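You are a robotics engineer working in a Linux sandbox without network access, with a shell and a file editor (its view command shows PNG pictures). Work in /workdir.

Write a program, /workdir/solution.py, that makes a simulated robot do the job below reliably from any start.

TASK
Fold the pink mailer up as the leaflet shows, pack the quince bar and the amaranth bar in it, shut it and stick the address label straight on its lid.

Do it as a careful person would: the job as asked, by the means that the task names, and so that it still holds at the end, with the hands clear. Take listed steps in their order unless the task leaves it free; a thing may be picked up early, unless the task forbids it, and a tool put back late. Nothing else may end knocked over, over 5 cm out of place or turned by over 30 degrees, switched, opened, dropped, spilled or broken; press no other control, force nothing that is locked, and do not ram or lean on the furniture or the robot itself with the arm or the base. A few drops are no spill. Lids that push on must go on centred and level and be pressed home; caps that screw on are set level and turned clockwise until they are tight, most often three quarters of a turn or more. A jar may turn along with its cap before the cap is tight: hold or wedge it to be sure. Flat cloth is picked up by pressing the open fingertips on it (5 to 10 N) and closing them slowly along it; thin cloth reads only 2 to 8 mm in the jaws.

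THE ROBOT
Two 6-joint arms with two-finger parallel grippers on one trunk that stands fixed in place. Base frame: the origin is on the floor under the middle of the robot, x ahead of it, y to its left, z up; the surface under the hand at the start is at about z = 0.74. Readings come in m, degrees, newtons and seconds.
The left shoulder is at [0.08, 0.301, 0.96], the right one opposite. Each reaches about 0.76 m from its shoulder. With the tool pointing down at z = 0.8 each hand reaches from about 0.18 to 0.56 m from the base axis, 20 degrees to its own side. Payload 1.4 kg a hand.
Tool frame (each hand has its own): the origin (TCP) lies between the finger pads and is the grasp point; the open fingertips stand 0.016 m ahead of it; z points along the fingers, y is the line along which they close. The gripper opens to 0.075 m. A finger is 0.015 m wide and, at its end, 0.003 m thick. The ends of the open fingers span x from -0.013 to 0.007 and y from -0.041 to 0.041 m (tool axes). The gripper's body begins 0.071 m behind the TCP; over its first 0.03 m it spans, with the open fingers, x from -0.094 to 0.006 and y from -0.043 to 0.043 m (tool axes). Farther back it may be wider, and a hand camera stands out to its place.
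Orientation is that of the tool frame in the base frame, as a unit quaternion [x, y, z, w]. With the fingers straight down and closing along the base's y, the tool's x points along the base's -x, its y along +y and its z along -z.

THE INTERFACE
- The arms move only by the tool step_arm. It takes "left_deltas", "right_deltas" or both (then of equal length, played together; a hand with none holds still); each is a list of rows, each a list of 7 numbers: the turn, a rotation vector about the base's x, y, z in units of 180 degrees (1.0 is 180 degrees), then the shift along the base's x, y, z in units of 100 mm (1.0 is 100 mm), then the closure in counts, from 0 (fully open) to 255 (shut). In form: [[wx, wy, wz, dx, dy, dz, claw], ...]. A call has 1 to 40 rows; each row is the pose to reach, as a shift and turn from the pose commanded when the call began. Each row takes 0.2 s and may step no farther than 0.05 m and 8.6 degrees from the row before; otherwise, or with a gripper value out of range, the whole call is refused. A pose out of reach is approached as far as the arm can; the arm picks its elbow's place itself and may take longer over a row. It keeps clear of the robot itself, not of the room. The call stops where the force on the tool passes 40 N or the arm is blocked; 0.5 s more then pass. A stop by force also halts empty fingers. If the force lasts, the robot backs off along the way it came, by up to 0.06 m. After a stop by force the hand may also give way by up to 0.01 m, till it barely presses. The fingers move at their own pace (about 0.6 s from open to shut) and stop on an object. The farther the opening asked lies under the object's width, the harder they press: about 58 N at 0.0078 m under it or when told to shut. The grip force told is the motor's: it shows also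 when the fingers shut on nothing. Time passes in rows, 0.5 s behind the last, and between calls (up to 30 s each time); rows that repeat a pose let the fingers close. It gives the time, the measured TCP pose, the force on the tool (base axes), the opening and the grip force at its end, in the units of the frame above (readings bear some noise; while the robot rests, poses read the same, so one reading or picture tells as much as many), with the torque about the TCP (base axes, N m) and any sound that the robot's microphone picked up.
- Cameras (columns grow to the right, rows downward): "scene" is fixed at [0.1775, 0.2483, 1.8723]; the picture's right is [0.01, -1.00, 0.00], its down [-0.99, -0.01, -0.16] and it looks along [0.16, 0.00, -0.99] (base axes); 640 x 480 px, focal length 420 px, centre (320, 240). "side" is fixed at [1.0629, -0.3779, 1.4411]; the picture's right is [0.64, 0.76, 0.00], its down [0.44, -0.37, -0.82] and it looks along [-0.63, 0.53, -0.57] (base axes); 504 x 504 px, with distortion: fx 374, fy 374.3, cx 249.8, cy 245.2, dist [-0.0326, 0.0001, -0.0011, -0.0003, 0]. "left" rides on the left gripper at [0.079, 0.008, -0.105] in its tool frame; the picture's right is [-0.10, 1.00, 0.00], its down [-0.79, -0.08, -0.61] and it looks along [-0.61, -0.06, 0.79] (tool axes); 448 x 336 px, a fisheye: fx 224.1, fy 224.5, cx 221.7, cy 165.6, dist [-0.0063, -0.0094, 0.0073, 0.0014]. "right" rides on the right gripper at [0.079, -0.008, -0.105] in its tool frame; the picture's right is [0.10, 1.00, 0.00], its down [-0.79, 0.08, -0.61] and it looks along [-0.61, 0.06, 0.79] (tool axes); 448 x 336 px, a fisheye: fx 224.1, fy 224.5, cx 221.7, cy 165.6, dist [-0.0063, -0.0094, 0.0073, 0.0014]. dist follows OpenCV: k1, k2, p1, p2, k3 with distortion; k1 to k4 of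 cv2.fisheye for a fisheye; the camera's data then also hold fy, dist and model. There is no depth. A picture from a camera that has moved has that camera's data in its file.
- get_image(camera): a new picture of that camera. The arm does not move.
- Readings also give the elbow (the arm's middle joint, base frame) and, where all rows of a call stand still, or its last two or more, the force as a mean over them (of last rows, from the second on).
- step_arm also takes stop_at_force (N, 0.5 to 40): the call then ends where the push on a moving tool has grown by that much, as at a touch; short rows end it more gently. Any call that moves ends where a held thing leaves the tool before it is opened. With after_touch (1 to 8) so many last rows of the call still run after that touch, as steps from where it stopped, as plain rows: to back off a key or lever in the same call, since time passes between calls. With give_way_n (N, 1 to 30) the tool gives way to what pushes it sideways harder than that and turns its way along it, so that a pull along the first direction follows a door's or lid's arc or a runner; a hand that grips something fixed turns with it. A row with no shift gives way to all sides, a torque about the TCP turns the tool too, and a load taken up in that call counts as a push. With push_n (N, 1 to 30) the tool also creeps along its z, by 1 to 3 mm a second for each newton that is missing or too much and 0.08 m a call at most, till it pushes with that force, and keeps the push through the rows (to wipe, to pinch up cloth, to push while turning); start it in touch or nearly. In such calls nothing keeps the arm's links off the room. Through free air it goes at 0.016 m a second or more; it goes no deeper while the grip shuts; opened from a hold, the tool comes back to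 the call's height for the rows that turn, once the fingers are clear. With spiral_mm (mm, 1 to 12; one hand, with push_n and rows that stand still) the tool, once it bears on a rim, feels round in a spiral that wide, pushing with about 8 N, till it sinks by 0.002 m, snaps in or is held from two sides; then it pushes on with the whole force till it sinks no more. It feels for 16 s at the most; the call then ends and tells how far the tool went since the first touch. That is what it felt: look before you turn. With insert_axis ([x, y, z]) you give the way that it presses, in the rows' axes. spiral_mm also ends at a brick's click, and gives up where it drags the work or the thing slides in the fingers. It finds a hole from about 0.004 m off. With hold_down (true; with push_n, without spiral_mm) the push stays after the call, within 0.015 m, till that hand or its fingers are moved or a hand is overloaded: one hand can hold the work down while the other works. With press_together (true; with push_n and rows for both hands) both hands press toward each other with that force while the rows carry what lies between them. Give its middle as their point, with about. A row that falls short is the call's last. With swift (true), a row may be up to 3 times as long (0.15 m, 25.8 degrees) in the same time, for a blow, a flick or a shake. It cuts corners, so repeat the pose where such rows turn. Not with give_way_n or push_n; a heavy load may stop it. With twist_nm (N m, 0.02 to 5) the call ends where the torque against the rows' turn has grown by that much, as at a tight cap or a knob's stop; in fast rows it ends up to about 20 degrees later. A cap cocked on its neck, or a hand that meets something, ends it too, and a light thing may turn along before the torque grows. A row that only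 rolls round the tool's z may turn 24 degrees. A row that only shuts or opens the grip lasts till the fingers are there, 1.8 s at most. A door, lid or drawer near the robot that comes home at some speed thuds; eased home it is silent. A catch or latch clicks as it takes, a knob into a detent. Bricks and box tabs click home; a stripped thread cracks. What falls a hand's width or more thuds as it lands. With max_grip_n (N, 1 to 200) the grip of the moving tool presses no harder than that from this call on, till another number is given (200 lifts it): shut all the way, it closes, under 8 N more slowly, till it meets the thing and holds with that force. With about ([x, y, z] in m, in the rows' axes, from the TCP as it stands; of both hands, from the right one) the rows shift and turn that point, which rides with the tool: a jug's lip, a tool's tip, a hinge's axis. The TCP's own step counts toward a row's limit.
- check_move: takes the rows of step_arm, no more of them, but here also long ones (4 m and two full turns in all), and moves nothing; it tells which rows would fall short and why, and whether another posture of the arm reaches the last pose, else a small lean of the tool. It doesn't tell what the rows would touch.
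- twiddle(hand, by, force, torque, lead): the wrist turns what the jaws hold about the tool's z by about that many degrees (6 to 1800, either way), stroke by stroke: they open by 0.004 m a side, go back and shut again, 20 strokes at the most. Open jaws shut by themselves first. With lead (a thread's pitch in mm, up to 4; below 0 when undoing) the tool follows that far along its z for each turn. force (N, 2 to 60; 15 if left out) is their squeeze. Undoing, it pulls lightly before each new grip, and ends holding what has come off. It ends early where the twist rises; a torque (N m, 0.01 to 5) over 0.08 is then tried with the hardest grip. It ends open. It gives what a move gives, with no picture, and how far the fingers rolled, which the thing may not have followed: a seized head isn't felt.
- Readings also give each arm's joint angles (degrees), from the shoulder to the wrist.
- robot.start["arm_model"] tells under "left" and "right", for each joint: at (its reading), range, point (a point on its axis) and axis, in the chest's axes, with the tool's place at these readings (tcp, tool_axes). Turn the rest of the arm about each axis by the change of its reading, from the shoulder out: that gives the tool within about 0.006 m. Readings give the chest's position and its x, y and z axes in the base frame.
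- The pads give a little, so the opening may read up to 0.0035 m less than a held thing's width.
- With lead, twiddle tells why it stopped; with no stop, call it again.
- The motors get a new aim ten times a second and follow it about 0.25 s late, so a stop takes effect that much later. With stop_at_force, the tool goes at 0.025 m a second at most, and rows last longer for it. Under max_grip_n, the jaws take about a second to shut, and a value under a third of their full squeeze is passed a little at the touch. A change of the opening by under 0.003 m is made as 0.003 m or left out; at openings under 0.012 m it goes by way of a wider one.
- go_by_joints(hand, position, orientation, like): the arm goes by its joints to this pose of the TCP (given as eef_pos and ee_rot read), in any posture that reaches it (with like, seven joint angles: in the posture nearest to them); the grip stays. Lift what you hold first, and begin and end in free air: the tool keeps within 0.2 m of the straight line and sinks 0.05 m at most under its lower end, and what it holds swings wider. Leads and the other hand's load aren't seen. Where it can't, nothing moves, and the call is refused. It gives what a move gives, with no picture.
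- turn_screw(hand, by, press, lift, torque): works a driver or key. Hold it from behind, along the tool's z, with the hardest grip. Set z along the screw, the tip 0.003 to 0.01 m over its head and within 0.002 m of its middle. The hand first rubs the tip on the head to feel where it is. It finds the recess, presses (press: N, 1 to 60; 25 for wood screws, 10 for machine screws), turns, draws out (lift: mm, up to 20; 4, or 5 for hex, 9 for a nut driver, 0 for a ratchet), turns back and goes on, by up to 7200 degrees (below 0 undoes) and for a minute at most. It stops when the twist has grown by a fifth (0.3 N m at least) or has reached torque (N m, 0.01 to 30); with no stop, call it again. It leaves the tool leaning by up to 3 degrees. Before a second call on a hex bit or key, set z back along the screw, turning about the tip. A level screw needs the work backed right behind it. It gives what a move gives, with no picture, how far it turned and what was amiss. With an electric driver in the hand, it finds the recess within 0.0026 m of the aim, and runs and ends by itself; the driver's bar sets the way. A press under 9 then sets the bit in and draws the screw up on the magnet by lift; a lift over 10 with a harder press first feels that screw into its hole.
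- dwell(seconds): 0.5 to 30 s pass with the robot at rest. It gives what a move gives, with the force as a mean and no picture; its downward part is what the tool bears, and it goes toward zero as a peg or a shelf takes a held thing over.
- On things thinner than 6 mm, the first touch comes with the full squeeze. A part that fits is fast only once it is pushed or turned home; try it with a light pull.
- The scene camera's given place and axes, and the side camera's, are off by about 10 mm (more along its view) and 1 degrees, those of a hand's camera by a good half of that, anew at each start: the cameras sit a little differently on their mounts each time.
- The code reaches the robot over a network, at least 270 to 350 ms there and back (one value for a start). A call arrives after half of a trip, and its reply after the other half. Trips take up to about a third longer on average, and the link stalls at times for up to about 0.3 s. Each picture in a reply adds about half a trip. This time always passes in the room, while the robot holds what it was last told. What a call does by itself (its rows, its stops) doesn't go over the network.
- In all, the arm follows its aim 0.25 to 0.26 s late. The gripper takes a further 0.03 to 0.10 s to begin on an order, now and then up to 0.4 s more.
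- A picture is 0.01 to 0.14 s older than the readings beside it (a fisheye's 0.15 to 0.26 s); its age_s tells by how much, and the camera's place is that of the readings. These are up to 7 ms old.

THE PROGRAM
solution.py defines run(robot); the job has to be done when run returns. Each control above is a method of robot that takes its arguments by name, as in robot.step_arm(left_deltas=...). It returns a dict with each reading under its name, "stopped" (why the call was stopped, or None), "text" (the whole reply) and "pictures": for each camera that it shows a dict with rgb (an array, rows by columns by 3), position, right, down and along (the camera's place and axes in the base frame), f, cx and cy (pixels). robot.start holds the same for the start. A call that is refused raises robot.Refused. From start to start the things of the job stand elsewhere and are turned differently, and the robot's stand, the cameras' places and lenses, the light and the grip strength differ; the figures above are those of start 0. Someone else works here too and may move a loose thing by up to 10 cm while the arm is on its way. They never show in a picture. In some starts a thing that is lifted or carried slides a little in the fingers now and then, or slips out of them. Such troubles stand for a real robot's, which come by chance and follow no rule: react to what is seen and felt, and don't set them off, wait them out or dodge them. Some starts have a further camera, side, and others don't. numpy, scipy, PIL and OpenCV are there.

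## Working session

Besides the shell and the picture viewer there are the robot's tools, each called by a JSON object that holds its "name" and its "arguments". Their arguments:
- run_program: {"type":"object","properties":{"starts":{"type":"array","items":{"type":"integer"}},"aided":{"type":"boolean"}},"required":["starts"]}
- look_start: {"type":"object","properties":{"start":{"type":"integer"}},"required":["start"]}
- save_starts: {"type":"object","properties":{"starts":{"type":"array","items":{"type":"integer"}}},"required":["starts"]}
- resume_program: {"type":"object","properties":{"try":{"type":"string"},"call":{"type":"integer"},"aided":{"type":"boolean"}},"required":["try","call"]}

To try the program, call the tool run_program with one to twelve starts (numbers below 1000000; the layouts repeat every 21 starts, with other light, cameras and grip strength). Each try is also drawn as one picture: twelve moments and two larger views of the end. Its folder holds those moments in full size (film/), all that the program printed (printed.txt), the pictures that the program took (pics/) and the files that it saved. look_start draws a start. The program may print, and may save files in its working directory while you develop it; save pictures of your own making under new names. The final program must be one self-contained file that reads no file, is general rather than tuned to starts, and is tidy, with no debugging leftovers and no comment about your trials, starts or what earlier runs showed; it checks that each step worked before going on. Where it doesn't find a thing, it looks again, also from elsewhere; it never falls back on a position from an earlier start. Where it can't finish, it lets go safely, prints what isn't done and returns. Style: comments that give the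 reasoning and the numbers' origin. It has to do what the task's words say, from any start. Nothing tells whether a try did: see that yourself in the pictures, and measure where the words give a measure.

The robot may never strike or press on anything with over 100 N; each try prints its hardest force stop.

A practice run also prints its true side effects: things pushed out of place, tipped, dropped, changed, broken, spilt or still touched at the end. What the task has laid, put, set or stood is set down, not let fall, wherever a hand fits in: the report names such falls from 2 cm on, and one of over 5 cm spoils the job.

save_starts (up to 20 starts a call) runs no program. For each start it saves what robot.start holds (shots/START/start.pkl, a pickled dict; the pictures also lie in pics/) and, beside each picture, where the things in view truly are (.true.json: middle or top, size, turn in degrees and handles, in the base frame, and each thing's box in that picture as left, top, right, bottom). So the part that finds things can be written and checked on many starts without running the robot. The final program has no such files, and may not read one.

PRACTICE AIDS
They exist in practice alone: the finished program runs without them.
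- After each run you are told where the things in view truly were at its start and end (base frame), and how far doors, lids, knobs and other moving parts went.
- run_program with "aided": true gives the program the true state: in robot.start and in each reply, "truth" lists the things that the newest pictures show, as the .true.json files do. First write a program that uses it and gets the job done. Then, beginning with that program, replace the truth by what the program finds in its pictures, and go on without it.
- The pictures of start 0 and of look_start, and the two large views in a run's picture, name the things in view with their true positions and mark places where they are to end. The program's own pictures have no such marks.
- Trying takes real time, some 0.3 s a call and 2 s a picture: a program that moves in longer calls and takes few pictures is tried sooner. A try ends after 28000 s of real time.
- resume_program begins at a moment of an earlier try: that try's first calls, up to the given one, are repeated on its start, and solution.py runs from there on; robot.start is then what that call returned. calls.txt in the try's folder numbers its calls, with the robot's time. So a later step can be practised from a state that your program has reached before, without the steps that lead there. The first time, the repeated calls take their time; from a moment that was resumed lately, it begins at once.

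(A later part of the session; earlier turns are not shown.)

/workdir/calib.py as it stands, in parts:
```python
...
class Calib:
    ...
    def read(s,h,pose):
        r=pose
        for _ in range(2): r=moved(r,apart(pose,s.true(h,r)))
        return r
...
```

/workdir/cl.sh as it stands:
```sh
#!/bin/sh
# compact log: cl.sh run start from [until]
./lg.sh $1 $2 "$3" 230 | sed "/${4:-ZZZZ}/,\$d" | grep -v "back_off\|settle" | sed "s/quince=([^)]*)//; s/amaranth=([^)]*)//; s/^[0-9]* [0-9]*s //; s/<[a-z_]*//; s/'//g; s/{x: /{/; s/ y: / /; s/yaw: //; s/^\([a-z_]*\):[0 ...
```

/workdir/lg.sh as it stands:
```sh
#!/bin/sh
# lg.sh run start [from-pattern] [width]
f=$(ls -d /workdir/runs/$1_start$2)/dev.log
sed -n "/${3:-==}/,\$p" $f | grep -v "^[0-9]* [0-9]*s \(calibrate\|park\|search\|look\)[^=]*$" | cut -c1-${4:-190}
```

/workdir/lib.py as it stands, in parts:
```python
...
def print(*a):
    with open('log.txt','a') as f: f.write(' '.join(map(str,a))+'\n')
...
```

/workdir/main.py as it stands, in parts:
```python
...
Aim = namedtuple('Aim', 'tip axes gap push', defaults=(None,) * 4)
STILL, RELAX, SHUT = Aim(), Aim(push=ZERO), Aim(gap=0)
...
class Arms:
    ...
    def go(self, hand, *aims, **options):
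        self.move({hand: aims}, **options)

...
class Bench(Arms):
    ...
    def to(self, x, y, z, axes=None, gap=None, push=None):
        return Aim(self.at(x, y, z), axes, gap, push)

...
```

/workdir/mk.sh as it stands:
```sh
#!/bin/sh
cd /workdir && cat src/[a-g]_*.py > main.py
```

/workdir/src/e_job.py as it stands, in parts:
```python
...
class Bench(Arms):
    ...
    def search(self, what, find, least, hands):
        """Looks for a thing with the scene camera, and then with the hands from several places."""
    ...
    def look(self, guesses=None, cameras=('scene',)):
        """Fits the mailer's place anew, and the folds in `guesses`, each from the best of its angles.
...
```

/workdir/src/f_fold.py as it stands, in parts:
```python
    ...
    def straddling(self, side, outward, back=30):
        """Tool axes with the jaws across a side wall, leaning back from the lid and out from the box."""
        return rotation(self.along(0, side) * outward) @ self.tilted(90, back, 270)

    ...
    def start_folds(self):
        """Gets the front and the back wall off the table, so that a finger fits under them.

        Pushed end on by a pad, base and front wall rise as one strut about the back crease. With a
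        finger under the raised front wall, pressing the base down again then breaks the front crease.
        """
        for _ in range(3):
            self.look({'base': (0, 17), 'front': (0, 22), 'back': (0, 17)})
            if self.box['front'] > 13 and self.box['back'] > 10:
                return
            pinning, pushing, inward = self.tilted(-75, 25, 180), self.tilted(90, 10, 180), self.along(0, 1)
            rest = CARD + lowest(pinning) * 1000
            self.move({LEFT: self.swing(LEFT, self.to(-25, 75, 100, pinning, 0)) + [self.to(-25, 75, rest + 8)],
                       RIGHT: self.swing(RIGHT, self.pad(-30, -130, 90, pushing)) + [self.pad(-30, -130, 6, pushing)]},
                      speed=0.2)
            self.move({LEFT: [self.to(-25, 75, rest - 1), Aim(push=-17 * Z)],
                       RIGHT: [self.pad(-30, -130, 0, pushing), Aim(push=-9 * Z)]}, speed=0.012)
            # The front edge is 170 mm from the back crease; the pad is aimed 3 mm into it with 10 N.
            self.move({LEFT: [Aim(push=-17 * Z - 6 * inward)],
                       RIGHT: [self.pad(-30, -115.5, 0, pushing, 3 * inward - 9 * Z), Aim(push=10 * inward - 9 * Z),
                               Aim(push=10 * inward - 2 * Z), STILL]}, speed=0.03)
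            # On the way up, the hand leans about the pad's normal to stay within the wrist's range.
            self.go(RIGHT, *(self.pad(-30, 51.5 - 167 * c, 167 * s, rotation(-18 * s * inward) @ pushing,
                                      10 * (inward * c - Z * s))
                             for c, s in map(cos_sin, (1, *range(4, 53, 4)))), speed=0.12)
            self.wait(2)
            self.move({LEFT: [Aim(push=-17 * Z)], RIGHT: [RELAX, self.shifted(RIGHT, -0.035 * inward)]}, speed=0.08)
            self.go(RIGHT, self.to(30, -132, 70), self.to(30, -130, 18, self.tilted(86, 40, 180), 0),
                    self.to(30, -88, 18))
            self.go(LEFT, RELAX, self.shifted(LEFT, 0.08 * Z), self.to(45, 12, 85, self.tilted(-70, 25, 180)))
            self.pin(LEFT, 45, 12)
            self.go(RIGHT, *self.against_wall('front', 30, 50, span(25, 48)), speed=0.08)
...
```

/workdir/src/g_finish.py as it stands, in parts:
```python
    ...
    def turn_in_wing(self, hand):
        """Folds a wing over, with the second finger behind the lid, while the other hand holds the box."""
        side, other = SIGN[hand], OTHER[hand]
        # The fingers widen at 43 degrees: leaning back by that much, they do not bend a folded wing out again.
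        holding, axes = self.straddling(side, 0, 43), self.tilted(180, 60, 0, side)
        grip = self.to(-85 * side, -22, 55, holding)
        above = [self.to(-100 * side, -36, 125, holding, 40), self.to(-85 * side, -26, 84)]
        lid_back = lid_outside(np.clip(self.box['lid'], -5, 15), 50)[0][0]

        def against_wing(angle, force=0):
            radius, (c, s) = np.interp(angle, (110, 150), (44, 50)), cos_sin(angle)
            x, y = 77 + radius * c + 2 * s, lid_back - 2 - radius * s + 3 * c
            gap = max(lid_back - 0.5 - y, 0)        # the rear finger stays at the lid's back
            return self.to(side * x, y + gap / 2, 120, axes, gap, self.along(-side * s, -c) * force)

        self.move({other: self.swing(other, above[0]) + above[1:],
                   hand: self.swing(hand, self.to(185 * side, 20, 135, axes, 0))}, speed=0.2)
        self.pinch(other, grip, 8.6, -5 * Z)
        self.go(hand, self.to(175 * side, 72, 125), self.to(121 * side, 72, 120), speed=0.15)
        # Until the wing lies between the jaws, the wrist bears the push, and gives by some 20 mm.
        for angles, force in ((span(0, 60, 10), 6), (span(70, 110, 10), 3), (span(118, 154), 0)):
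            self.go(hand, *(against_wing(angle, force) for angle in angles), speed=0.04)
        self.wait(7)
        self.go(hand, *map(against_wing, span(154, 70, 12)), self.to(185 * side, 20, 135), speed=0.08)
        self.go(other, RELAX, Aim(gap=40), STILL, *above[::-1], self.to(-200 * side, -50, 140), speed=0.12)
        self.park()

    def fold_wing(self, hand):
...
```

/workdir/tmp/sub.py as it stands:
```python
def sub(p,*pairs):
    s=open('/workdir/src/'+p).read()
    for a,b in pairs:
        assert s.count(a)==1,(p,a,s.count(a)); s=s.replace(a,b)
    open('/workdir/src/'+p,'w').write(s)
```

```bash
cd /workdir/tmp; python - <<'E'
from sub import sub
sub('g_finish.py',("""        self.go(other, RELAX, Aim(gap=40), STILL, *above[::-1], self.to(-200 * side, -50, 140), speed=0.12)
""","""        self.go(other, RELAX, Aim(gap=40), STILL, *above[::-1],
                self.to(-200 * side, -50, 150, self.straddling(side, 0, 15)), speed=0.12)
"""))
E
cd ..; ./mk.sh; python dry2.py | cut -c1-200
```

```text
  raise_back:1310 {'l bars': (9, 14)} 37
  pin:1199 {'r table': (3, 7)} 8
  raise_back:1315 {'l bars': (5, 2)} 18
  raise_front:1340 {'l lid': (-1, 34)} 35
  pin:1199 {'l lid': (-1, 7)} 8
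  raise_front:1348 {'l lid': (-1, 2)} 22
  carry:1255 {'r wingL': (0, 10)} 11
  pin:1199 {'l front': (-1, 6)} 8
  turn_in_ears:1379 {'r feeder': (10, (2, 0))} 6
  turn_in_ears:1381 {'r wingR': (-1, 14)} 15
  turn_in_ears:1383 {'r wingR': (-1, 0)} 10
  pin:1199 {'r fearR': (-1, 6)} 8
  turn_in_ears:1381 {'l wingL': (1, 14)} 15
  turn_in_ears:1383 {'l wingL': (0, 0)} 10
  square_back:1392 {'l wingL': (0, 8)} 9
  square_back:1394 {'l wingL': (2, 2)} 4
  square_back:1395 {'l wingL': (1, 0)} 9
  fold_ears:1416 {'r front': (-1, 0)} 16
out
  carry:1255 {'r tuck': (-1, 12)} 17
back
  carry:1255 {'r tuck': (-1, 6), 'r lid': (-1, 16)} 17
  pack:1552 {'l lid': (3, 2)} 9
  pack:1552 {'l lid': (3, 2)} 8
  turn_in_wing:1583 {'r feeder': (12, (4, 0))} 9
  turn_in_wing:1583 {'r tuck': (-1, 4)} 6
  turn_in_wing:1585 {'r tuck': (-1, 0)} 15
  turn_in_wing:1586 {'l slab': (169, 10)} 16
  turn_in_wing:1583 {'l tuck': (-1, 4)} 6
  turn_in_wing:1585 {'l tuck': (-1, 0)} 15
  crease_tuck:1643 {'l tuck': (0, 3)} 4
  crease_tuck:1643 {'l tuck': (-1, 2)} 4
  crease_tuck:1645 {'l tuck': (0, 0)} 7
  tuck_in:1665 {'l lid': (2, 5)} 6
  press_lid:1672 {'l tuck': (0, 10), 'l lid': (1, 11)} 12
  press_lid:1673 {'l lid': (-1, 5), 'l tuck': (-1, 2)} 6
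  press_lid:1675 {'l tuck': (-1, 0), 'l lid': (0, 2)} 5
  tuck_in:1661 {'l margin': (1, 18)} 31
  tuck_in:1664 {'l tuck': (3, 0)} 3
  tuck_in:1664 {'l tuck': (0, 2)} 3
  tuck_in:1665 {'l tuck': (-1, 5)} 6
  tuck_in:1667 {'l tuck': (0, 0)} 7
  press_lid:1672 {'l tuck': (-1, 10)} 12
  press_lid:1673 {'l tuck': (-1, 5), 'l lid': (-1, 2)} 6
  press_lid:1675 {'l tuck': (-1, 0)} 5
time 1095.5999999999997
```

```bash
cd /workdir/tmp; python - <<'E'
from sub import sub
sub('g_finish.py',("self.to(-200 * side, -50, 150, self.straddling(side, 0, 15))","self.to(-200 * side, -35, 155, self.straddling(side, 0, 12))"))
E
cd ..; ./mk.sh; python dry2.py | grep -E 'slab|wing:'| cut -c1-200; echo '{"try":"101_start11","call":356,"step":"fold the left wing","until":"shut","tries":3}' > cfg.json; cat dev.py | head -120; cat wrapper.py
```

```text
  turn_in_wing:1583 {'r feeder': (12, (4, 0))} 9
  turn_in_wing:1583 {'r tuck': (-1, 4)} 6
  turn_in_wing:1585 {'r tuck': (-1, 0)} 15
  turn_in_wing:1583 {'l tuck': (-1, 4)} 6
  turn_in_wing:1585 {'l tuck': (-1, 0)} 15
"""logging around main.py: dev.log, pictures, job states for resume"""
import sys, os, pickle, inspect, time, traceback, json, glob
import numpy as np, cv2, main as M
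from main import *
CFG=json.load(open('/workdir/cfg.json'))
NAMES={'front wall':'front','back wall':'back','lid':'lid','tuck flap':'tuck'}
for h in HANDS: NAMES.update({f'{h} outer wall':f'{h} outer',f'{h} wall top':f'{h} top',f'{h} inner wall':f'{h} inner',f'{h} front ear':f'{h} front ear',f'{h} back ear':f'{h} back ear',f'{h} lid wing':f'{h} wing'})
SHORT=lambda n: ''.join(w[0] for w in n.split()).upper() if ' ' in n else n
def where():
    return [(f.function,f.lineno) for f in inspect.stack(0) if f.filename.endswith('main.py') and f.function not in ('move','go','picture','wait','attempt','run','<lambda>','<listcomp>','<genexpr>')]
class Spy:
    def __init__(s,r):
        s.r=r; s.Refused=r.Refused; s.start=r.start; s.n=CFG.get('call',0); s.log=open('dev.log','w'); s.T={}; s.shown={}; s.t=r.start['time']; s.take(r.start); s.job=None
    def say(s,*a): print(*a,file=s.log,flush=True)
    def take(s,d):
        s.t=d.get('time',s.t)
        for t in d.get('truth') or []:
            n=t['name']
            if n=='pink mailer': s.T['box']=(round(t['centre'][0]*1000),round(t['centre'][1]*1000),round(t['yaw']))+((f"tilt{t['tilt']}",) if t.get('tilt') else ())
            elif n[12:] in NAMES: s.T[NAMES[n[12:]]]=round(t['now'])
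            elif n in BARS or n=='address label': s.T[n.split()[0] if n in BARS else 'label']=tuple(round(c*1000) for c in t['centre'])+(round(t['yaw']),)+((f"tilt{t['tilt']}",) if t.get('tilt') else ())
    def changes(s):
        out=[]
        for k,v in s.T.items():
            o=s.shown.get(k)
            big=o is None or (abs(v-o)>2 if not isinstance(v,tuple) else len(v)!=len(o) or any(abs(a-b)>1 if not isinstance(a,str) else a!=b for a,b in zip(v,o)))
            if big:
                if not(o is None and v==0): out.append(f'{SHORT(k)}={v}'.replace(' ',''))
                s.shown[k]=v
        return ' '.join(out)
    def __getattr__(s,name):
        def call(**kw):
            w=where(); tag='<'.join(f'{a}:{b}' if i==0 else a for i,(a,b) in enumerate(w[:2]))
            try: d=getattr(s.r,name)(**kw)
            except s.Refused as e: s.say('REFUSED',tag,e); raise
            s.n+=1; s.take(d); x=[]
            if name=='step_arm':
                for h in HANDS:
                    if h+'_deltas' in kw:
                        j=s.job; old=j.reply; j.reply=d; p=j.tip(h); j.reply=old
                        x.append(h[0].upper()+str(np.round(j.on_box(p) if j.box else p*1000).astype(int).tolist()).replace(' ','')+f"w{d[h+'_width']*1000:.0f}f{np.linalg.norm(d[h+'_wrist_force']):.0f}")
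            elif name=='get_image': x.append(kw['camera'])
            if d.get('stopped'): x.append('STOP '+str(d['stopped']))
            if d.get('heard'): x.append('HEARD '+str(d['heard']))
            if 'out of reach' in d['text']: x.append('REACH')
            s.say(s.n,f'{s.t:.0f}s',tag,*x,s.changes())
            if name=='get_image' and CFG.get('keep',True): s.last=d['pictures'][kw['camera']]
            return d
        return call
class Dev(Job):
    def look(s,guesses=None,*k):
        P=super().look(guesses,*k); r=s.robot; T=r.T
        if CFG.get('off') and k: s.box.update(zip('xy',s.at(*CFG['off'])))
        r.say('   look',{SHORT(k):round(v*1000) if k in 'xy' else round(v) for k,v in s.box.items() if k in PLACE or k in (guesses or {})},'true',T.get('box'),{SHORT(k):T.get(k) for k in guesses or {}}); return P
    def calibrate(s,n):
        super().calibrate(n); r=s.robot
        r.say('   calibrated',[round(float(s.box[k]*m),1) for k,m in zip(PLACE,(1000,1000,1))],'true',r.T.get('box'),'views',len(s.calibration.views))
    def search(s,what,*a):
        f=super().search(what,*a); s.robot.say('   found',what,np.round(np.multiply(f,(1000,1000,1,100))).tolist()); return f
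    def back_off(s):
        s.robot.say('   BACK OFF'); super().back_off()
    def attempt(s,name,step,tries=4):
        r=s.robot
        if s.skip and not name.startswith(s.skip): return True
        if s.until: return False
        s.skip=None
        st={k:v for k,v in s.__dict__.items() if k not in ('robot','reply','skip','until')}
        pickle.dump(st,open(f'state_{r.n}.pkl','wb')); r.say(f'== {name} (call {r.n})'); t=time.process_time()
        def logged():
            try: step()
            except Trouble as e: r.say('   TROUBLE',e,where()[:1],traceback.extract_tb(e.__traceback__)[-1].lineno); raise
        ok=super().attempt(name,logged,CFG.get('tries',tries))
        s.until=bool(CFG.get('until')) and name.startswith(CFG['until'])
        return ok
def run(robot):
    spy=Spy(robot)
    def make(r):
        j=Dev(spy); spy.job=j; j.skip=CFG.get('step'); j.until=False
        if CFG.get('try'):
            j.__dict__.update(pickle.load(open(f"/workdir/runs/{CFG['try']}/state_{CFG['call']}.pkl",'rb')))
        j.box.update(CFG.get('box',{})); return j
    M.Job=make
    try:
        if CFG.get('exp'):
            import importlib, exp; importlib.reload(exp); getattr(exp,CFG['exp'])(make(spy))
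        else: M.run(spy)
    except Exception: spy.say(traceback.format_exc()); raise
    finally: M.Job=Job
"""development wrapper"""
import sys, os, pickle, inspect, importlib, time, traceback
sys.path.insert(0,'/workdir')
import numpy as np, cv2
import main as M; importlib.reload(M)
import dev; importlib.reload(dev)
def run(robot): dev.run(robot)
```

{"name": "resume_program", "arguments": {"try": "101_start11", "call": 356, "aided": true}}

```text
start 11: the program ran to its end; ended at 1250 s after 73 calls; force stops 0; side effects: none; picture: runs/102_start11/film.png
truly, at the start (base frame, m): pink mailer middle [0.52, 0.067, 0.741], turned 158.0 degrees; quince bar middle [0.481, 0.251, 0.75], turned -13.0 degrees; pink mailer inside top [0.519, 0.063, 0.743], turned 158.0 degrees; amaranth bar middle [0.573, 0.327, 0.749], turned 91.0 degrees; address label middle [0.458, -0.371, 0.815], turned -104.0 degrees; pink mailer right lid wing middle [0.363, -0.052, 0.741], turned to 0.0 degrees (shut 90.0, open 0.0); pink mailer right back ear middle [0.389, 0.029, 0.741], turned to 0.0 degrees (shut 90.0, open 0.0); pink mailer tuck flap middle [0.428, -0.165, 0.741], turned to -0.0 degrees (shut 90.0, open 0.0); pink mailer lid middle [0.458, -0.09, 0.741], turned to -0.0 degrees (shut 90.0, open 0.0); pink mailer right inner wall middle [0.338, 0.14, 0.741], turned to -0.0 degrees (shut 90.0, open 0.0); pink mailer right wall top middle [0.372, 0.126, 0.741], turned to -0.0 degrees (shut 90.0, open 0.0); pink mailer right outer wall middle [0.407, 0.112, 0.741], turned to -0.0 degrees (shut 90.0, open 0.0); pink mailer back wall middle [0.489, -0.013, 0.741], turned to -0.0 degrees (shut 90.0, open 0.0); pink mailer left lid wing middle [0.552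, -0.128, 0.741], turned to 0.0 degrees (shut 90.0, open 0.0); pink mailer right front ear middle [0.452, 0.185, 0.741], turned to -0.0 degrees (shut 90.0, open 0.0); pink mailer left back ear middle [0.589, -0.051, 0.741], turned to 0.0 degrees (shut 90.0, open 0.0)
truly, at the end (base frame, m): pink mailer middle [0.39, 0.064, 0.741], turned -82.0 degrees; quince bar middle [0.388, 0.06, 0.753], turned -82.0 degrees; pink mailer inside top [0.394, 0.065, 0.743], turned -82.0 degrees; amaranth bar middle [0.386, 0.061, 0.772], turned 97.0 degrees; address label middle [0.458, -0.371, 0.815], turned -104.0 degrees; label feeder middle [0.5, -0.382, 0.777], turned -104.0 degrees
truly, parts that move: pink mailer right lid wing turns from 90 (shut) to 0 (open) degrees: 0 at the start, 0 to 152.7 on the way, 90.1 at the end; pink mailer right back ear turns from 90 (shut) to 0 (open) degrees: 0 at the start, -25.3 to 157.1 on the way, 89.5 at the end; pink mailer tuck flap turns from 90 (shut) to 0 (open) degrees: -0 at the start, -0.7 to 125.7 on the way, 88.2 at the end; pink mailer lid turns from 90 (shut) to 0 (open) degrees: -0 at the start, -3.6 to 91.5 on the way, 91.4 at the end; pink mailer right inner wall turns from 90 (shut) to 0 (open) degrees: -0 at the start, -0 to 112.5 on the way, 87.3 at the end; pink mailer right wall top turns from 90 (shut) to 0 (open) degrees: -0 at the start, -0 to 99.4 on the way, 92.1 at the end; pink mailer right outer wall turns from 90 (shut) to 0 (open) degrees: -0 at the start, -0 to 90.4 on the way, 89.6 at the end; pink mailer back wall turns from 90 (shut) to 0 (open) degrees: -0 at the start, -0 to 145.7 on the way, 91.1 at the end
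Not done: stick the label on; check that the lid has stayed shut
```

```bash
cd /workdir; grep -E 'look|==|RW|LW|STOP|TROUBLE' runs/102_start11/dev.log | cut -c1-170 | head -40; echo '{"try":"101_start11","call":374,"step":"shut","until":"shut","tries":3}' > cfg.json
```

```text
== fold the left wing (call 356)
357 1026s look:890<fold_wing scene box=(389,62,-83) quince=(386,57,753,-83) amaranth=(384,57,772,96) label=(458,-371,815,-104)
   look {'x': 395, 'y': 68, 'yaw': -82, 'lid': 1} true (389, 62, -83) {'lid': None}
358 1032s look_closely:915<fold_wing L[-70,-46,187]w75f2 LW=1 LT=92 lid=-1 LFE=90 LI=87 LO=90 front=90 RW=90 LBE=90 back=90
359 1032s look:890<look_closely left 
   look {'x': 396, 'y': 69, 'yaw': -82, 'LW': 0} true (389, 62, -83) {'LW': 1}
360 1036s park:784<look_closely L[-501,-132,207]w75f3 
364 1050s turn_in_wing:1583<fold_wing L[-97,21,118]w38f4 amaranth=(382,56,772,98) LW=65
365 1053s turn_in_wing:1583<fold_wing L[-63,31,118]w44f2 LW=112
366 1055s turn_in_wing:1583<fold_wing L[-37,36,114]w26f5 LW=150
368 1067s turn_in_wing:1585<fold_wing L[-186,14,132]w42f1 LW=89
371 1076s look:890<fold_wing scene 
   look {'x': 396, 'y': 65, 'yaw': -82, 'lid': 3} true (389, 60, -82) {'lid': 0}
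372 1082s look_closely:915<fold_wing L[-72,-47,186]w75f3 
373 1082s look:890<look_closely left 
   look {'x': 395, 'y': 65, 'yaw': -81, 'LW': 148} true (389, 60, -82) {'LW': 89}
374 1086s park:784<look_closely L[-505,-133,206]w75f1 
== shut the lid (call 374)
375 1086s look:890<shut_lid scene 
   look {'x': 396, 'y': 65, 'yaw': -82, 'lid': 3} true (389, 60, -82) {'lid': 0}
377 1094s look:890<shut_lid scene 
378 1094s look:890<shut_lid right 
   look {'x': 395, 'y': 64, 'yaw': -82, 'lid': 3} true (389, 60, -82) {'lid': 0}
389 1136s look:890<shut_lid scene 
390 1136s look:890<shut_lid right 
   look {'x': 392, 'y': 65, 'yaw': -81, 'lid': 55, 'tuck': 30} true (389, 61, -82) {'lid': 52, 'tuck': 30}
406 1183s look:890<shut_lid scene 
407 1183s look:890<shut_lid right 
   look {'x': 394, 'y': 67, 'yaw': -81, 'lid': 45, 'tuck': 73} true (390, 62, -82) {'lid': 44, 'tuck': 72}
427 1244s look:890<shut_lid scene 
428 1244s look:890<shut_lid right 
   look {'x': 395, 'y': 69, 'yaw': -83, 'lid': 87, 'tuck': 90} true (390, 64, -82) {'lid': 91, 'tuck': 88}
```

{"name": "resume_program", "arguments": {"try": "101_start11", "call": 374, "aided": true}}

```text
start 11: the program ran to its end; ended at 1383 s after 91 calls; force stops 0; side effects: none; picture: runs/103_start11/film.png
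truly, at the start (base frame, m): pink mailer middle [0.52, 0.067, 0.741], turned 158.0 degrees; quince bar middle [0.481, 0.251, 0.75], turned -13.0 degrees; pink mailer inside top [0.519, 0.063, 0.743], turned 158.0 degrees; amaranth bar middle [0.573, 0.327, 0.749], turned 91.0 degrees; address label middle [0.458, -0.371, 0.815], turned -104.0 degrees; pink mailer right lid wing middle [0.363, -0.052, 0.741], turned to 0.0 degrees (shut 90.0, open 0.0); pink mailer right back ear middle [0.389, 0.029, 0.741], turned to 0.0 degrees (shut 90.0, open 0.0); pink mailer tuck flap middle [0.428, -0.165, 0.741], turned to -0.0 degrees (shut 90.0, open 0.0); pink mailer lid middle [0.458, -0.09, 0.741], turned to -0.0 degrees (shut 90.0, open 0.0); pink mailer right inner wall middle [0.338, 0.14, 0.741], turned to -0.0 degrees (shut 90.0, open 0.0); pink mailer right wall top middle [0.372, 0.126, 0.741], turned to -0.0 degrees (shut 90.0, open 0.0); pink mailer right outer wall middle [0.407, 0.112, 0.741], turned to -0.0 degrees (shut 90.0, open 0.0); pink mailer back wall middle [0.489, -0.013, 0.741], turned to -0.0 degrees (shut 90.0, open 0.0); pink mailer left lid wing middle [0.552, -0.128, 0.741], turned to 0.0 degrees (shut 90.0, open 0.0); pink mailer right front ear middle [0.452, 0.185, 0.741], turned to -0.0 degrees (shut 90.0, open 0.0); pink mailer left back ear middle [0.589, -0.051, 0.741], turned to 0.0 degrees (shut 90.0, open 0.0)
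truly, at the end (base frame, m): pink mailer middle [0.397, 0.068, 0.741], turned -78.0 degrees; amaranth bar middle [0.393, 0.063, 0.772], turned 101.0 degrees; address label middle [0.458, -0.371, 0.815], turned -104.0 degrees; label feeder middle [0.5, -0.382, 0.777], turned -104.0 degrees
truly, parts that move: pink mailer right lid wing turns from 90 (shut) to 0 (open) degrees: 0 at the start, 0 to 146 on the way, 90.1 at the end; pink mailer right back ear turns from 90 (shut) to 0 (open) degrees: 0 at the start, 0 to 0 on the way, 0 at the end; pink mailer tuck flap turns from 90 (shut) to 0 (open) degrees: -0 at the start, -0 to 126.7 on the way, 88.2 at the end; pink mailer lid turns from 90 (shut) to 0 (open) degrees: -0 at the start, -1.2 to 91.5 on the way, 91.4 at the end; pink mailer right inner wall turns from 90 (shut) to 0 (open) degrees: -0 at the start, -0 to 87.4 on the way, 85.6 at the end; pink mailer right wall top turns from 90 (shut) to 0 (open) degrees: -0 at the start, -0 to 94.3 on the way, 93.7 at the end; pink mailer right outer wall turns from 90 (shut) to 0 (open) degrees: -0 at the start, -0 to 90.4 on the way, 89.6 at the end; pink mailer back wall turns from 90 (shut) to 0 (open) degrees: -0 at the start, -0 to 91.2 on the way, 91.1 at the end
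Not done: stick the label on; check that the lid has stayed shut
```

```bash
cd /workdir; ./cl.sh 101 18 122 | head -40 | cut -c1-170; echo '{"try":"101_start18","call":122,"step":"start","until":"start","tries":3}' > cfg.json
```

```text
 calibrated [439.1, -68.7, -82.1] true (439, -71, -82) views 11| found the label [388.0, -398.0, -37.0, 97.0]|== set the bars aside (call 29)|
 found the quince bar [335.0, 392.0, 37.0, 95.0]| the amaranth bar [502.0, 316.0, 83.0, 74.0]| the quince bar [335.0, 392.0, 37.0, 95.0]| the amaranth bar [502.0, 317.0, 
 found the blank [438.0, -68.0, -82.0, 97.0]| look {439, -69, -82} true (439, -71, -82) {}|
bring_blank L[-66,154,16]w0f11 R[139,-29,16]w0f2 | look {439, -69, -82} true (439, -71, -82) {}|
bring_blank L[-67,152,2]w0f13 R[139,-29,2]w0f12 | L[-279,74,0]w0f16 R[-26,-29,3]w0f13 box=(376,70,-66)| L[-306,11,3]w0f8 R[-39,28,4]w0f9 STOP row 12 (right hand): 40 N bo
bring_blank L[-67,201,13]w0f1 R[1,-94,13]w0f6 | look {386, 66, -41} true (386, 65, -41) {}|
bring_blank L[-66,200,0]w0f12 R[0,-92,4]w0f18 | L[-205,108,5]w0f2 R[45,-48,10]w0f5 box=(384,75,-8)| L[-208,105,104]w0f2 R[45,-45,110]w0f8| found the blank [384.0, 76.0, -
bring_blank L[-69,178,15]w0f1 R[-66,-91,16]w0f1 | look {384, 77, -8} true (384, 75, -8) {}|
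bring_blank L[-66,178,2]w0f10 R[-66,-92,4]w0f18 | L[-108,166,7]w0f2 R[-36,-102,9]w0f6 box=(382,76,-3)| L[-108,165,108]w0f2 R[-35,-104,108]w0f1| found the blank [382.0, 78
 calibrated [380.3, 77.2, -2.8] true (382, 76, -3) views 28|== start the folds (call 122)|
 look {381, 77, -3, base: 0, front: -1, back: 0} true (382, 76, -3) {base: None, front: 0, back: 0}|
start_folds L[-27,79,14]w0f2 R[-34,-101,10]w60f2 | L[-27,78,1]w0f24 R[-32,-102,2]w59f14| L[-28,74,3]w0f25 R[-33,-83,5]w60f13 box=(381,73,-3)| R[-28,0,134]w60f4|| L[-28,76
start_folds L[-26,78,13]w0f2 R[-30,-100,12]w60f3 | L[-27,77,2]w0f22 R[-30,-102,2]w60f12| L[-27,76,3]w0f22 R[-31,-81,5]w61f10| R[-28,-2,134]w60f6 box=(381,72,-3,tilt1)|| L
start_folds L[-24,77,13]w0f2 R[-28,-101,7]w60f2 | L[-27,78,2]w0f23 R[-29,-102,3]w60f14| L[-27,75,2]w0f27 R[-31,-81,5]w61f7 box=(381,72,-3)| R[-28,-2,135]w60f5 box=(381,71
start_folds L[-25,76,12]w0f1 R[-29,-100,12]w60f2 | L[-27,77,2]w0f24 R[-29,-101,3]w60f12| L[-27,75,3]w0f25 R[-30,-81,5]w60f10| R[-32,-23,130]w60f8 box=(382,86,-3,tilt46) f
== raise the back wall (call 184)|
 look {380, 80, -2, base: 15, front: 20, back: 14} true (380, 80, -2, tilt16) {base: None, front: 19, back: 16}|
raise_back L[3,299,29]w0f1 R[-39,-36,15]w0f3 box=(381,79,-2)|pin R[-43,-37,0]w0f17 LO=0|raise_back L[1,77,50]w0f5 box=(381,78,-2,tilt2) back=61| L[6,39,26]w0f18 box=(383,
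raise_back L[1,301,30]w0f3 R[-40,-36,13]w0f4 |pin R[-42,-34,-1]w0f18 |raise_back L[0,74,52]w0f3 back=68| L[-1,17,41]w0f4 LO=0 back=130|overfold L[-2,9,33]w0f13 back=141 R
== raise the front wall (call 206)|
 look {380, 78, -5, front: 18, back: 88} true (381, 76, -5) {front: 19, back: 86}|
raise_front L[-28,21,14]w0f2 R[39,-125,14]w0f3 back=77 RBE=-14|pin L[-30,24,1]w0f24 back=74|raise_front R[33,-24,38]w0f7 front=122|overfold R[32,-15,29]w0f13 front=138 RF
== fold the ears (call 217)|
 look {380, 80, -4, front: 84, back: 74} true (381, 79, -4) {front: 85, back: 74}|
carry R[14,-53,84]w44f1 |pinch R[20,-51,49]w3f1 |carry R[-25,-31,49]w3f3 box=(388,92,-56)| R[49,-91,107]w36f3| look {386, 93, -56} true (388, 92, -56) {}|
carry R[28,-54,84]w45f7 |pinch R[22,-52,49]w3f4 |carry R[-23,-47,50]w3f7 box=(390,105,-90)| R[48,-89,108]w35f9| look {388, 107, -90} true (390, 105, -90) {}|
turn_in_ears L[-39,-15,17]w0f3 R[171,-92,101]w0f2 |pin L[-40,-19,0]w0f28 |turn_in_ears R[121,-85,19]w0f3 | R[61,-41,30]w0f5 front=66 RFE=148|| R[148,-38,57]w0f4 RFE=87| R
 look {389, 107, -90, LFE: 60, LBE: 92} true (390, 106, -90) {LFE: 96, LBE: 92}|
 look {390, 108, -90, RFE: 80, RBE: 83} true (390, 106, -90) {RFE: 87, RBE: 94}|
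== fold the left side wall (call 268)|
 look {389, 107, -90, LO: 2, LT: -3, LI: 2} true (390, 106, -90) {LO: 0, LT: 0, LI: 0}|
fold_side R[40,-55,86]w44f2 |pinch R[41,-53,46]w3f15 front=90|lift_side_flap L[-210,-29,9]w60f3 | L[-211,-32,5]w60f15| L[-207,-32,4]w61f13 R[39,-54,47]w3f14| L[-168,-33,6
 look {389, 107, -90, RO: -3, RT: -2, RI: 8} true (389, 106, -90) {RO: 0, RT: 0, RI: 0}|
fold_side L[-37,-57,87]w44f3 |pinch L[-38,-54,49]w3f14 box=(388,105,-90)|lift_side_flap R[210,-30,11]w60f2 | R[212,-31,4]w60f8| L[-37,-54,49]w3f14 R[193,-30,6]w60f5| R[15
 look {385, 104, -90, lid: 1} true (385, 103, -90) {lid: -1}|
 found the quince bar [532.0, 464.0, -1.0, 93.0]|carry R[25,-53,82]w44f8 |pinch R[19,-53,48]w2f3 box=(387,103,-91,tilt3)|carry R[78,9,49]w2f1 box=(407,78,-39,tilt2)| R[51
 found the quince bar [532.0, 464.0, -1.0, 93.0]|take_bar L[-136,380,85]w75f6 | left| L[-148,384,7]w75f2| L[-148,385,6]w46f3|pack L[-149,385,34]w46f7 | L[-1,-2,29]w46f1| 
 look {405, 79, -39, lid: -1} true (407, 78, -39) {lid: -1}|
 found the amaranth bar [403.0, 463.0, 1.0, 71.0]| the amaranth bar [403.0, 463.0, 1.0, 70.0]|take_bar L[-243,298,85]w75f2 | left| L[-249,301,6]w75f2| L[-249,300,6]w46f1|
 look {405, 79, -39, lid: -1} true (407, 78, -39) {lid: -1}|
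```

{"name": "resume_program", "arguments": {"try": "101_start18", "call": 122, "aided": true}}

```text
start 18: the program ran to its end; ended at 369 s after 29 calls; force stops 1, the hardest at 40 N; side effects: none; picture: runs/104_start18/film.png
truly, at the start (base frame, m): pink mailer middle [0.439, -0.071, 0.741], turned -82.0 degrees; quince bar middle [0.335, 0.393, 0.75], turned 37.0 degrees; pink mailer inside top [0.443, -0.071, 0.743], turned -82.0 degrees; amaranth bar middle [0.504, 0.317, 0.749], turned -98.0 degrees; address label middle [0.39, -0.404, 0.815], turned -126.0 degrees; pink mailer front wall middle [0.355, -0.083, 0.741], turned to 0.0 degrees (shut 90.0, open 0.0); pink mailer right front ear middle [0.371, -0.19, 0.741], turned to -0.0 degrees (shut 90.0, open 0.0); pink mailer left inner wall middle [0.412, 0.123, 0.741], turned to -0.0 degrees (shut 90.0, open 0.0); pink mailer left front ear middle [0.341, 0.024, 0.741], turned to -0.0 degrees (shut 90.0, open 0.0); pink mailer left wall top middle [0.417, 0.087, 0.741], turned to -0.0 degrees (shut 90.0, open 0.0); pink mailer right outer wall middle [0.456, -0.193, 0.741], turned to -0.0 degrees (shut 90.0, open 0.0); pink mailer left outer wall middle [0.422, 0.05, 0.741], turned to -0.0 degrees (shut 90.0, open 0.0); pink mailer right wall top middle [0.461, -0.23, 0.741], turned to -0.0 degrees (shut 90.0, open 0.0); pink mailer right inner wall middle [0.466, -0.266, 0.741], turned to -0.0 degrees (shut 90.0, open 0.0); pink mailer back wall middle [0.524, -0.059, 0.741], turned to -0.0 degrees (shut 90.0, open 0.0); pink mailer right back ear middle [0.537, -0.166, 0.741], turned to 0.0 degrees (shut 90.0, open 0.0)
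truly, at the end (base frame, m): pink mailer middle [0.381, 0.076, 0.758], turned -3.0 degrees; quince bar middle [0.537, 0.467, 0.75], turned 0.0 degrees; pink mailer inside top [0.381, 0.08, 0.758], turned -3.0 degrees; amaranth bar middle [0.407, 0.466, 0.749], turned -179.0 degrees; address label middle [0.39, -0.404, 0.815], turned -126.0 degrees; label feeder middle [0.425, -0.429, 0.777], turned -126.0 degrees; pink mailer tuck flap middle [0.393, 0.322, 0.742], turned to 0.3 degrees (shut 90.0, open 0.0); pink mailer left lid wing middle [0.287, 0.247, 0.742], turned to 0.2 degrees (shut 90.0, open 0.0); pink mailer lid middle [0.389, 0.242, 0.742], turned to 0.0 degrees (shut 90.0, open 0.0); pink mailer left back ear middle [0.278, 0.162, 0.742], turned to 0.3 degrees (shut 90.0, open 0.0)
truly, parts that move: pink mailer front wall turns from 90 (shut) to 0 (open) degrees: 0 at the start, -0.1 to 48.9 on the way, 22 at the end; pink mailer right front ear turns from 90 (shut) to 0 (open) degrees: -0 at the start, -0 to 0.3 on the way, 0.2 at the end; pink mailer left inner wall turns from 90 (shut) to 0 (open) degrees: -0 at the start, -0 to -0 on the way, -0 at the end; pink mailer left front ear turns from 90 (shut) to 0 (open) degrees: -0 at the start, -0 to 0.3 on the way, 0.3 at the end; pink mailer left wall top turns from 90 (shut) to 0 (open) degrees: -0 at the start, -11.8 to 0.4 on the way, 0.4 at the end; pink mailer right outer wall turns from 90 (shut) to 0 (open) degrees: -0 at the start, -0.1 to 2.3 on the way, 0.7 at the end; pink mailer left outer wall turns from 90 (shut) to 0 (open) degrees: -0 at the start, -0 to 2.6 on the way, 0.6 at the end; pink mailer right wall top turns from 90 (shut) to 0 (open) degrees: -0 at the start, -0 to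 0.9 on the way, 0.3 at the end
Not done: raise the back wall; raise the front wall; fold the ears; fold the left side wall; fold the right side wall; pack the quince bar; pack the amaranth bar; fold the right wing; fold the left wing; shut the lid; stick the label on; check that the lid has stayed shut
```

```bash
cd /workdir; cut -c1-150 runs/104_start18/dev.log; echo '{"try":"101_start13","call":141,"step":"start","until":"start","tries":3}' > cfg.json
```

```text
== start the folds (call 122)
123 272s look:890<start_folds scene box=(382,76,-3) quince=(537,467,750,0) amaranth=(407,466,749,-179) label=(390,-404,815,-126)
   look {'x': 381, 'y': 77, 'yaw': -3, 'base': 0, 'front': -1, 'back': 0} true (382, 76, -3) {'base': None, 'front': None, 'back': None}
124 280s start_folds:1278 L[-26,78,13]w0f1 R[-34,-101,12]w60f2 
125 283s start_folds:1281 L[-27,78,2]w0f25 R[-32,-103,5]w59f12 
126 286s start_folds:1284 L[-28,74,3]w0f24 R[-32,-83,7]w60f10 box=(381,74,-3)
127 289s start_folds:1288 R[-30,-4,137]w60f6 box=(381,73,-3,'tilt1')
128 292s start_folds:1291 
129 294s start_folds:1292 L[-28,76,2]w0f22 R[-31,-56,137]w60f5 
130 298s start_folds:1293 R[30,-89,20]w0f5 
131 302s start_folds:1295 L[44,11,84]w0f6 
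132 307s pin:1199<start_folds L[41,13,1]w0f21 box=(381,73,-3)
133 309s start_folds:1297 R[33,-79,46]w0f5 
134 312s start_folds:1298 R[28,-136,110]w0f2 
135 316s start_folds:1300 L[9,150,160]w0f2 box=(381,73,-3,'tilt1')
136 320s park:784<start_folds L[-198,461,210]w0f2 R[-146,-634,210]w0f5 
137 320s look:890<start_folds scene 
   look {'x': 380, 'y': 74, 'yaw': -3, 'base': 1, 'front': -1, 'back': 1} true (381, 73, -3, 'tilt1') {'base': None, 'front': 0, 'back': 1}
138 328s start_folds:1278 L[-24,77,13]w0f1 R[-32,-102,11]w60f5 
139 331s start_folds:1281 L[-28,77,2]w0f21 R[-31,-102,5]w59f11 
140 334s start_folds:1284 L[-27,76,3]w0f22 R[-31,-82,7]w60f7 
141 338s start_folds:1288 R[-32,-24,131]w60f9 box=(382,89,-3,'tilt46') back=45 front=12 LT=-12
142 340s start_folds:1291 
143 343s start_folds:1292 L[-27,76,2]w0f22 R[-31,-56,138]w60f4 box=(381,74,-3,'tilt15') back=15 front=0 LT=0
144 346s start_folds:1293 R[30,-91,15]w0f5 box=(382,75,-2,'tilt18') back=18 LO=3
145 350s start_folds:1295 L[46,12,86]w0f5 box=(382,75,-2,'tilt19')
146 355s pin:1199<start_folds L[42,10,1]w0f20 box=(381,73,-3) front=30
147 357s start_folds:1297 R[29,-86,38]w0f5 front=49
148 360s start_folds:1298 R[32,-136,108]w0f2 front=22
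149 364s start_folds:1300 L[12,150,161]w0f3 box=(381,76,-3,'tilt18')
150 368s park:784<start_folds L[-200,462,209]w0f3 R[-150,-629,209]w0f1 
151 368s look:890<start_folds scene 
   look {'x': 381, 'y': 75, 'yaw': -3, 'base': 17, 'front': 23, 'back': 16} true (381, 76, -3, 'tilt18') {'base': None, 'front': 22, 'back': 18}
```

```bash
cd /workdir; python - <<'E'
import glob,re
for f in sorted(glob.glob('runs/09[69]_start*/dev.log')+glob.glob('runs/101_start*/dev.log')):
    L=open(f).read().split('\n'); out=[]
    idx=[i for i,l in enumerate(L) if 'start_folds' in l and re.search(r'L\[.*R\[-?\d+,-(7|8|9)\d,\d\]',l) and 'w6' in l]
    for i in idx:
        a=re.search(r'R\[.*?\]w\d+f\d+',L[i-1]).group(0); b=re.search(r'R\[.*?\]w\d+f\d+',L[i]).group(0)
        ok=bool(re.search(r'back=[34]\d',L[i+1]))
        out.append(('OK ' if ok else 'no ')+a.split(',',1)[1].replace('w60','').replace('w59','')+' '+b.split(',',1)[1].replace('w60','').replace('w61','')+' '+(re.search(r'box=\(\d+,(\d+)',L[i]).group(1) if 'box=' in L[i] else '-'))
    print(f.split('/')[1],' | '.join(out))
E
```

```text
096_start0 OK -102,1]f11 -85,3]f9 -
096_start12 OK -101,2]f12 -84,4]f13 -
096_start3 no -102,2]f11 -83,4]f11 - | OK -102,2]f10 -82,4]f10 75
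096_start5 OK -102,3]f14 -85,5]f11 -
099_start10 no -101,2]f12 -84,4]f11 - | OK -101,2]f13 -84,4]f6 77
099_start11 
099_start14 OK -101,2]f13 -84,5]f11 -
099_start7 no -104,-1]f10 -83,3]f11 86 | OK -102,-1]f9 -83,2]f7 85Traceback (most recent call last):
  File "<stdin>", line 6, in <module>
AttributeError: 'NoneType' object has no attribute 'group'
```

```bash
cd /workdir/tmp; python - <<'E'
from sub import sub
sub('f_fold.py',("""        for _ in range(3):
            self.look({'base': (0, 17), 'front': (0, 22), 'back': (0, 17)})
""","""        for force in (11, 14, 9, 12):       # the edge may slip off the pad; each try pushes differently
            self.look({'base': (0, 17), 'front': (0, 22), 'back': (0, 17)})
"""),
("the pad is aimed 3 mm into it with 10 N.","the pad is aimed 3 mm into it."),
("""3 * inward - 9 * Z), Aim(push=10 * inward - 9 * Z),
                               Aim(push=10 * inward - 2 * Z), STILL]}""","""3 * inward - 9 * Z),
                               Aim(push=force * inward - 9 * Z), Aim(push=force * inward - 2 * Z), STILL]}"""),
("                                      10 * (inward * c - Z * s))","                                      force * (inward * c - Z * s))"))
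E
cd ..; ./mk.sh; cat cfg.json
```

```text
{"try":"101_start13","call":141,"step":"start","until":"start","tries":3}
```

{"name": "resume_program", "arguments": {"try": "101_start13", "call": 141, "aided": true}}

```text
start 13: the program ran to its end; ended at 418 s after 29 calls; force stops 0; side effects: none; picture: runs/105_start13/film.png
truly, at the start (base frame, m): pink mailer middle [0.492, -0.005, 0.741], turned -180.0 degrees; quince bar middle [0.555, 0.185, 0.75], turned 86.0 degrees; pink mailer inside top [0.492, -0.009, 0.743], turned -180.0 degrees; amaranth bar middle [0.488, 0.308, 0.749], turned 176.0 degrees; address label middle [0.418, -0.44, 0.815], turned -100.0 degrees; pink mailer right lid wing middle [0.391, -0.175, 0.741], turned to 0.0 degrees (shut 90.0, open 0.0); pink mailer right back ear middle [0.384, -0.09, 0.741], turned to 0.0 degrees (shut 90.0, open 0.0); pink mailer right inner wall middle [0.295, -0.006, 0.741], turned to -0.0 degrees (shut 90.0, open 0.0); pink mailer right wall top middle [0.332, -0.006, 0.741], turned to -0.0 degrees (shut 90.0, open 0.0); pink mailer right outer wall middle [0.369, -0.006, 0.741], turned to -0.0 degrees (shut 90.0, open 0.0); pink mailer lid middle [0.493, -0.175, 0.741], turned to -0.0 degrees (shut 90.0, open 0.0); pink mailer back wall middle [0.492, -0.091, 0.741], turned to -0.0 degrees (shut 90.0, open 0.0); pink mailer tuck flap middle [0.493, -0.255, 0.741], turned to -0.0 degrees (shut 90.0, open 0.0); pink mailer right front ear middle [0.383, 0.078, 0.741], turned to -0.0 degrees (shut 90.0, open 0.0); pink mailer left lid wing middle [0.595, -0.173, 0.741], turned to 0.0 degrees (shut 90.0, open 0.0); pink mailer front wall middle [0.491, 0.08, 0.741], turned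 to 0.0 degrees (shut 90.0, open 0.0)
truly, at the end (base frame, m): pink mailer middle [0.374, 0.085, 0.76], turned -4.0 degrees; quince bar middle [0.4, 0.45, 0.75], turned 179.0 degrees; pink mailer inside top [0.375, 0.089, 0.76], turned -4.0 degrees; amaranth bar middle [0.534, 0.451, 0.749], turned 180.0 degrees; address label middle [0.418, -0.44, 0.815], turned -100.0 degrees; label feeder middle [0.46, -0.447, 0.777], turned -100.0 degrees; pink mailer tuck flap middle [0.39, 0.33, 0.742], turned to 0.4 degrees (shut 90.0, open 0.0); pink mailer left lid wing middle [0.283, 0.256, 0.742], turned to 0.4 degrees (shut 90.0, open 0.0); pink mailer lid middle [0.385, 0.25, 0.742], turned to -0.1 degrees (shut 90.0, open 0.0); pink mailer left back ear middle [0.272, 0.172, 0.742], turned to 0.4 degrees (shut 90.0, open 0.0)
truly, parts that move: pink mailer right lid wing turns from 90 (shut) to 0 (open) degrees: 0 at the start, 0 to 1.1 on the way, 0.9 at the end; pink mailer right back ear turns from 90 (shut) to 0 (open) degrees: 0 at the start, -0.4 to 0.6 on the way, -0 at the end; pink mailer right inner wall turns from 90 (shut) to 0 (open) degrees: -0 at the start, -0 to -0 on the way, -0 at the end; pink mailer right wall top turns from 90 (shut) to 0 (open) degrees: -0 at the start, -0 to 0.7 on the way, 0.2 at the end; pink mailer right outer wall turns from 90 (shut) to 0 (open) degrees: -0 at the start, -0.1 to 2.7 on the way, 0.7 at the end; pink mailer lid turns from 90 (shut) to 0 (open) degrees: -0 at the start, -0.3 to 0.1 on the way, -0.1 at the end; pink mailer back wall turns from 90 (shut) to 0 (open) degrees: -0 at the start, -0.1 to 52.6 on the way, 20.5 at the end; pink mailer tuck flap turns from 90 (shut) to 0 (open) degrees: -0 at the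 start, -0 to 0.4 on the way, 0.4 at the end
Not done: raise the back wall; raise the front wall; fold the ears; fold the left side wall; fold the right side wall; pack the quince bar; pack the amaranth bar; fold the right wing; fold the left wing; shut the lid; stick the label on; check that the lid has stayed shut
```

```bash
cd /workdir; echo '{"try":"101_start15","call":391,"step":"stick","tries":3}' > cfg.json; grep '==' runs/101_start15/dev.log | tail -3; grep '==' runs/101_start4/dev.log | tail -2
```

```text
== fold the left wing (call 318)
== shut the lid (call 336)
== stick the label on (call 391)
== stick the label on (call 400)
== check that the lid has stayed shut (call 433)
```

{"name": "resume_program", "arguments": {"try": "101_start15", "call": 391, "aided": true}}

```text
start 15: the program ran to its end; ended at 1207 s after 33 calls; force stops 3, the hardest at 42 N; side effects: none; picture: runs/106_start15/film.png
truly, at the start (base frame, m): pink mailer middle [0.438, -0.042, 0.741], turned 15.0 degrees; quince bar middle [0.458, 0.38, 0.75], turned -76.0 degrees; pink mailer inside top [0.437, -0.038, 0.743], turned 15.0 degrees; amaranth bar middle [0.332, 0.301, 0.749], turned -16.0 degrees; address label middle [0.321, -0.318, 0.815], turned -84.0 degrees; pink mailer left outer wall middle [0.32, -0.074, 0.741], turned to -0.0 degrees (shut 90.0, open 0.0); pink mailer left wall top middle [0.284, -0.084, 0.741], turned to -0.0 degrees (shut 90.0, open 0.0); pink mailer left front ear middle [0.356, -0.152, 0.741], turned to -0.0 degrees (shut 90.0, open 0.0); pink mailer left inner wall middle [0.249, -0.094, 0.741], turned to -0.0 degrees (shut 90.0, open 0.0); pink mailer left back ear middle [0.312, 0.01, 0.741], turned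 to 0.0 degrees (shut 90.0, open 0.0); pink mailer left lid wing middle [0.295, 0.094, 0.741], turned to 0.0 degrees (shut 90.0, open 0.0); pink mailer front wall middle [0.46, -0.124, 0.741], turned to 0.0 degrees (shut 90.0, open 0.0); pink mailer tuck flap middle [0.371, 0.199, 0.741], turned to -0.0 degrees (shut 90.0, open 0.0); pink mailer lid middle [0.393, 0.121, 0.741], turned to -0.0 degrees (shut 90.0, open 0.0); pink mailer back wall middle [0.415, 0.041, 0.741], turned to -0.0 degrees (shut 90.0, open 0.0); label feeder middle [0.364, -0.314, 0.777], turned -84.0 degrees
truly, at the end (base frame, m): pink mailer middle [0.403, 0.069, 0.741], turned -81.0 degrees; quince bar middle [0.4, 0.069, 0.753], turned -81.0 degrees; pink mailer inside top [0.407, 0.07, 0.743], turned -81.0 degrees; amaranth bar middle [0.4, 0.067, 0.772], turned -81.0 degrees; address label middle [0.321, -0.318, 0.815], turned -84.0 degrees; label feeder middle [0.364, -0.314, 0.777], turned -84.0 degrees
truly, parts that move: pink mailer left outer wall turns from 90 (shut) to 0 (open) degrees: -0 at the start, -0 to 90.6 on the way, 89.6 at the end; pink mailer left wall top turns from 90 (shut) to 0 (open) degrees: -0 at the start, -0 to 97.8 on the way, 91.4 at the end; pink mailer left front ear turns from 90 (shut) to 0 (open) degrees: -0 at the start, -18.1 to 166.9 on the way, 89.5 at the end; pink mailer left inner wall turns from 90 (shut) to 0 (open) degrees: -0 at the start, -0 to 111.1 on the way, 87.1 at the end; pink mailer left back ear turns from 90 (shut) to 0 (open) degrees: 0 at the start, -31.8 to 157.8 on the way, 89.5 at the end; pink mailer left lid wing turns from 90 (shut) to 0 (open) degrees: 0 at the start, 0 to 154.9 on the way, 91.5 at the end; pink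 mailer front wall turns from 90 (shut) to 0 (open) degrees: 0 at the start, -1.7 to 143.1 on the way, 89.3 at the end; pink mailer tuck flap turns from 90 (shut) to 0 (open) degrees: -0 at the start, -0.8 to 130 on the way, 88.5 at the end
Trouble while trying to stick the label on: stopped in row 5 (right hand): the force on the tool passed its limit at 42 N (the readings are from after the stop); the commanded pose is now the measured one
Trouble while trying to stick the label on: stopped in row 5 (right hand): the force on the tool passed its limit at 40 N (the readings are from after the stop); the commanded pose is now the measured one
Trouble while trying to stick the label on: stopped in row 5 (right hand): the force on the tool passed its limit at 40 N (the readings are from after the stop); the commanded pose is now the measured one
Not done: stick the label on; check that the lid has stayed shut
```

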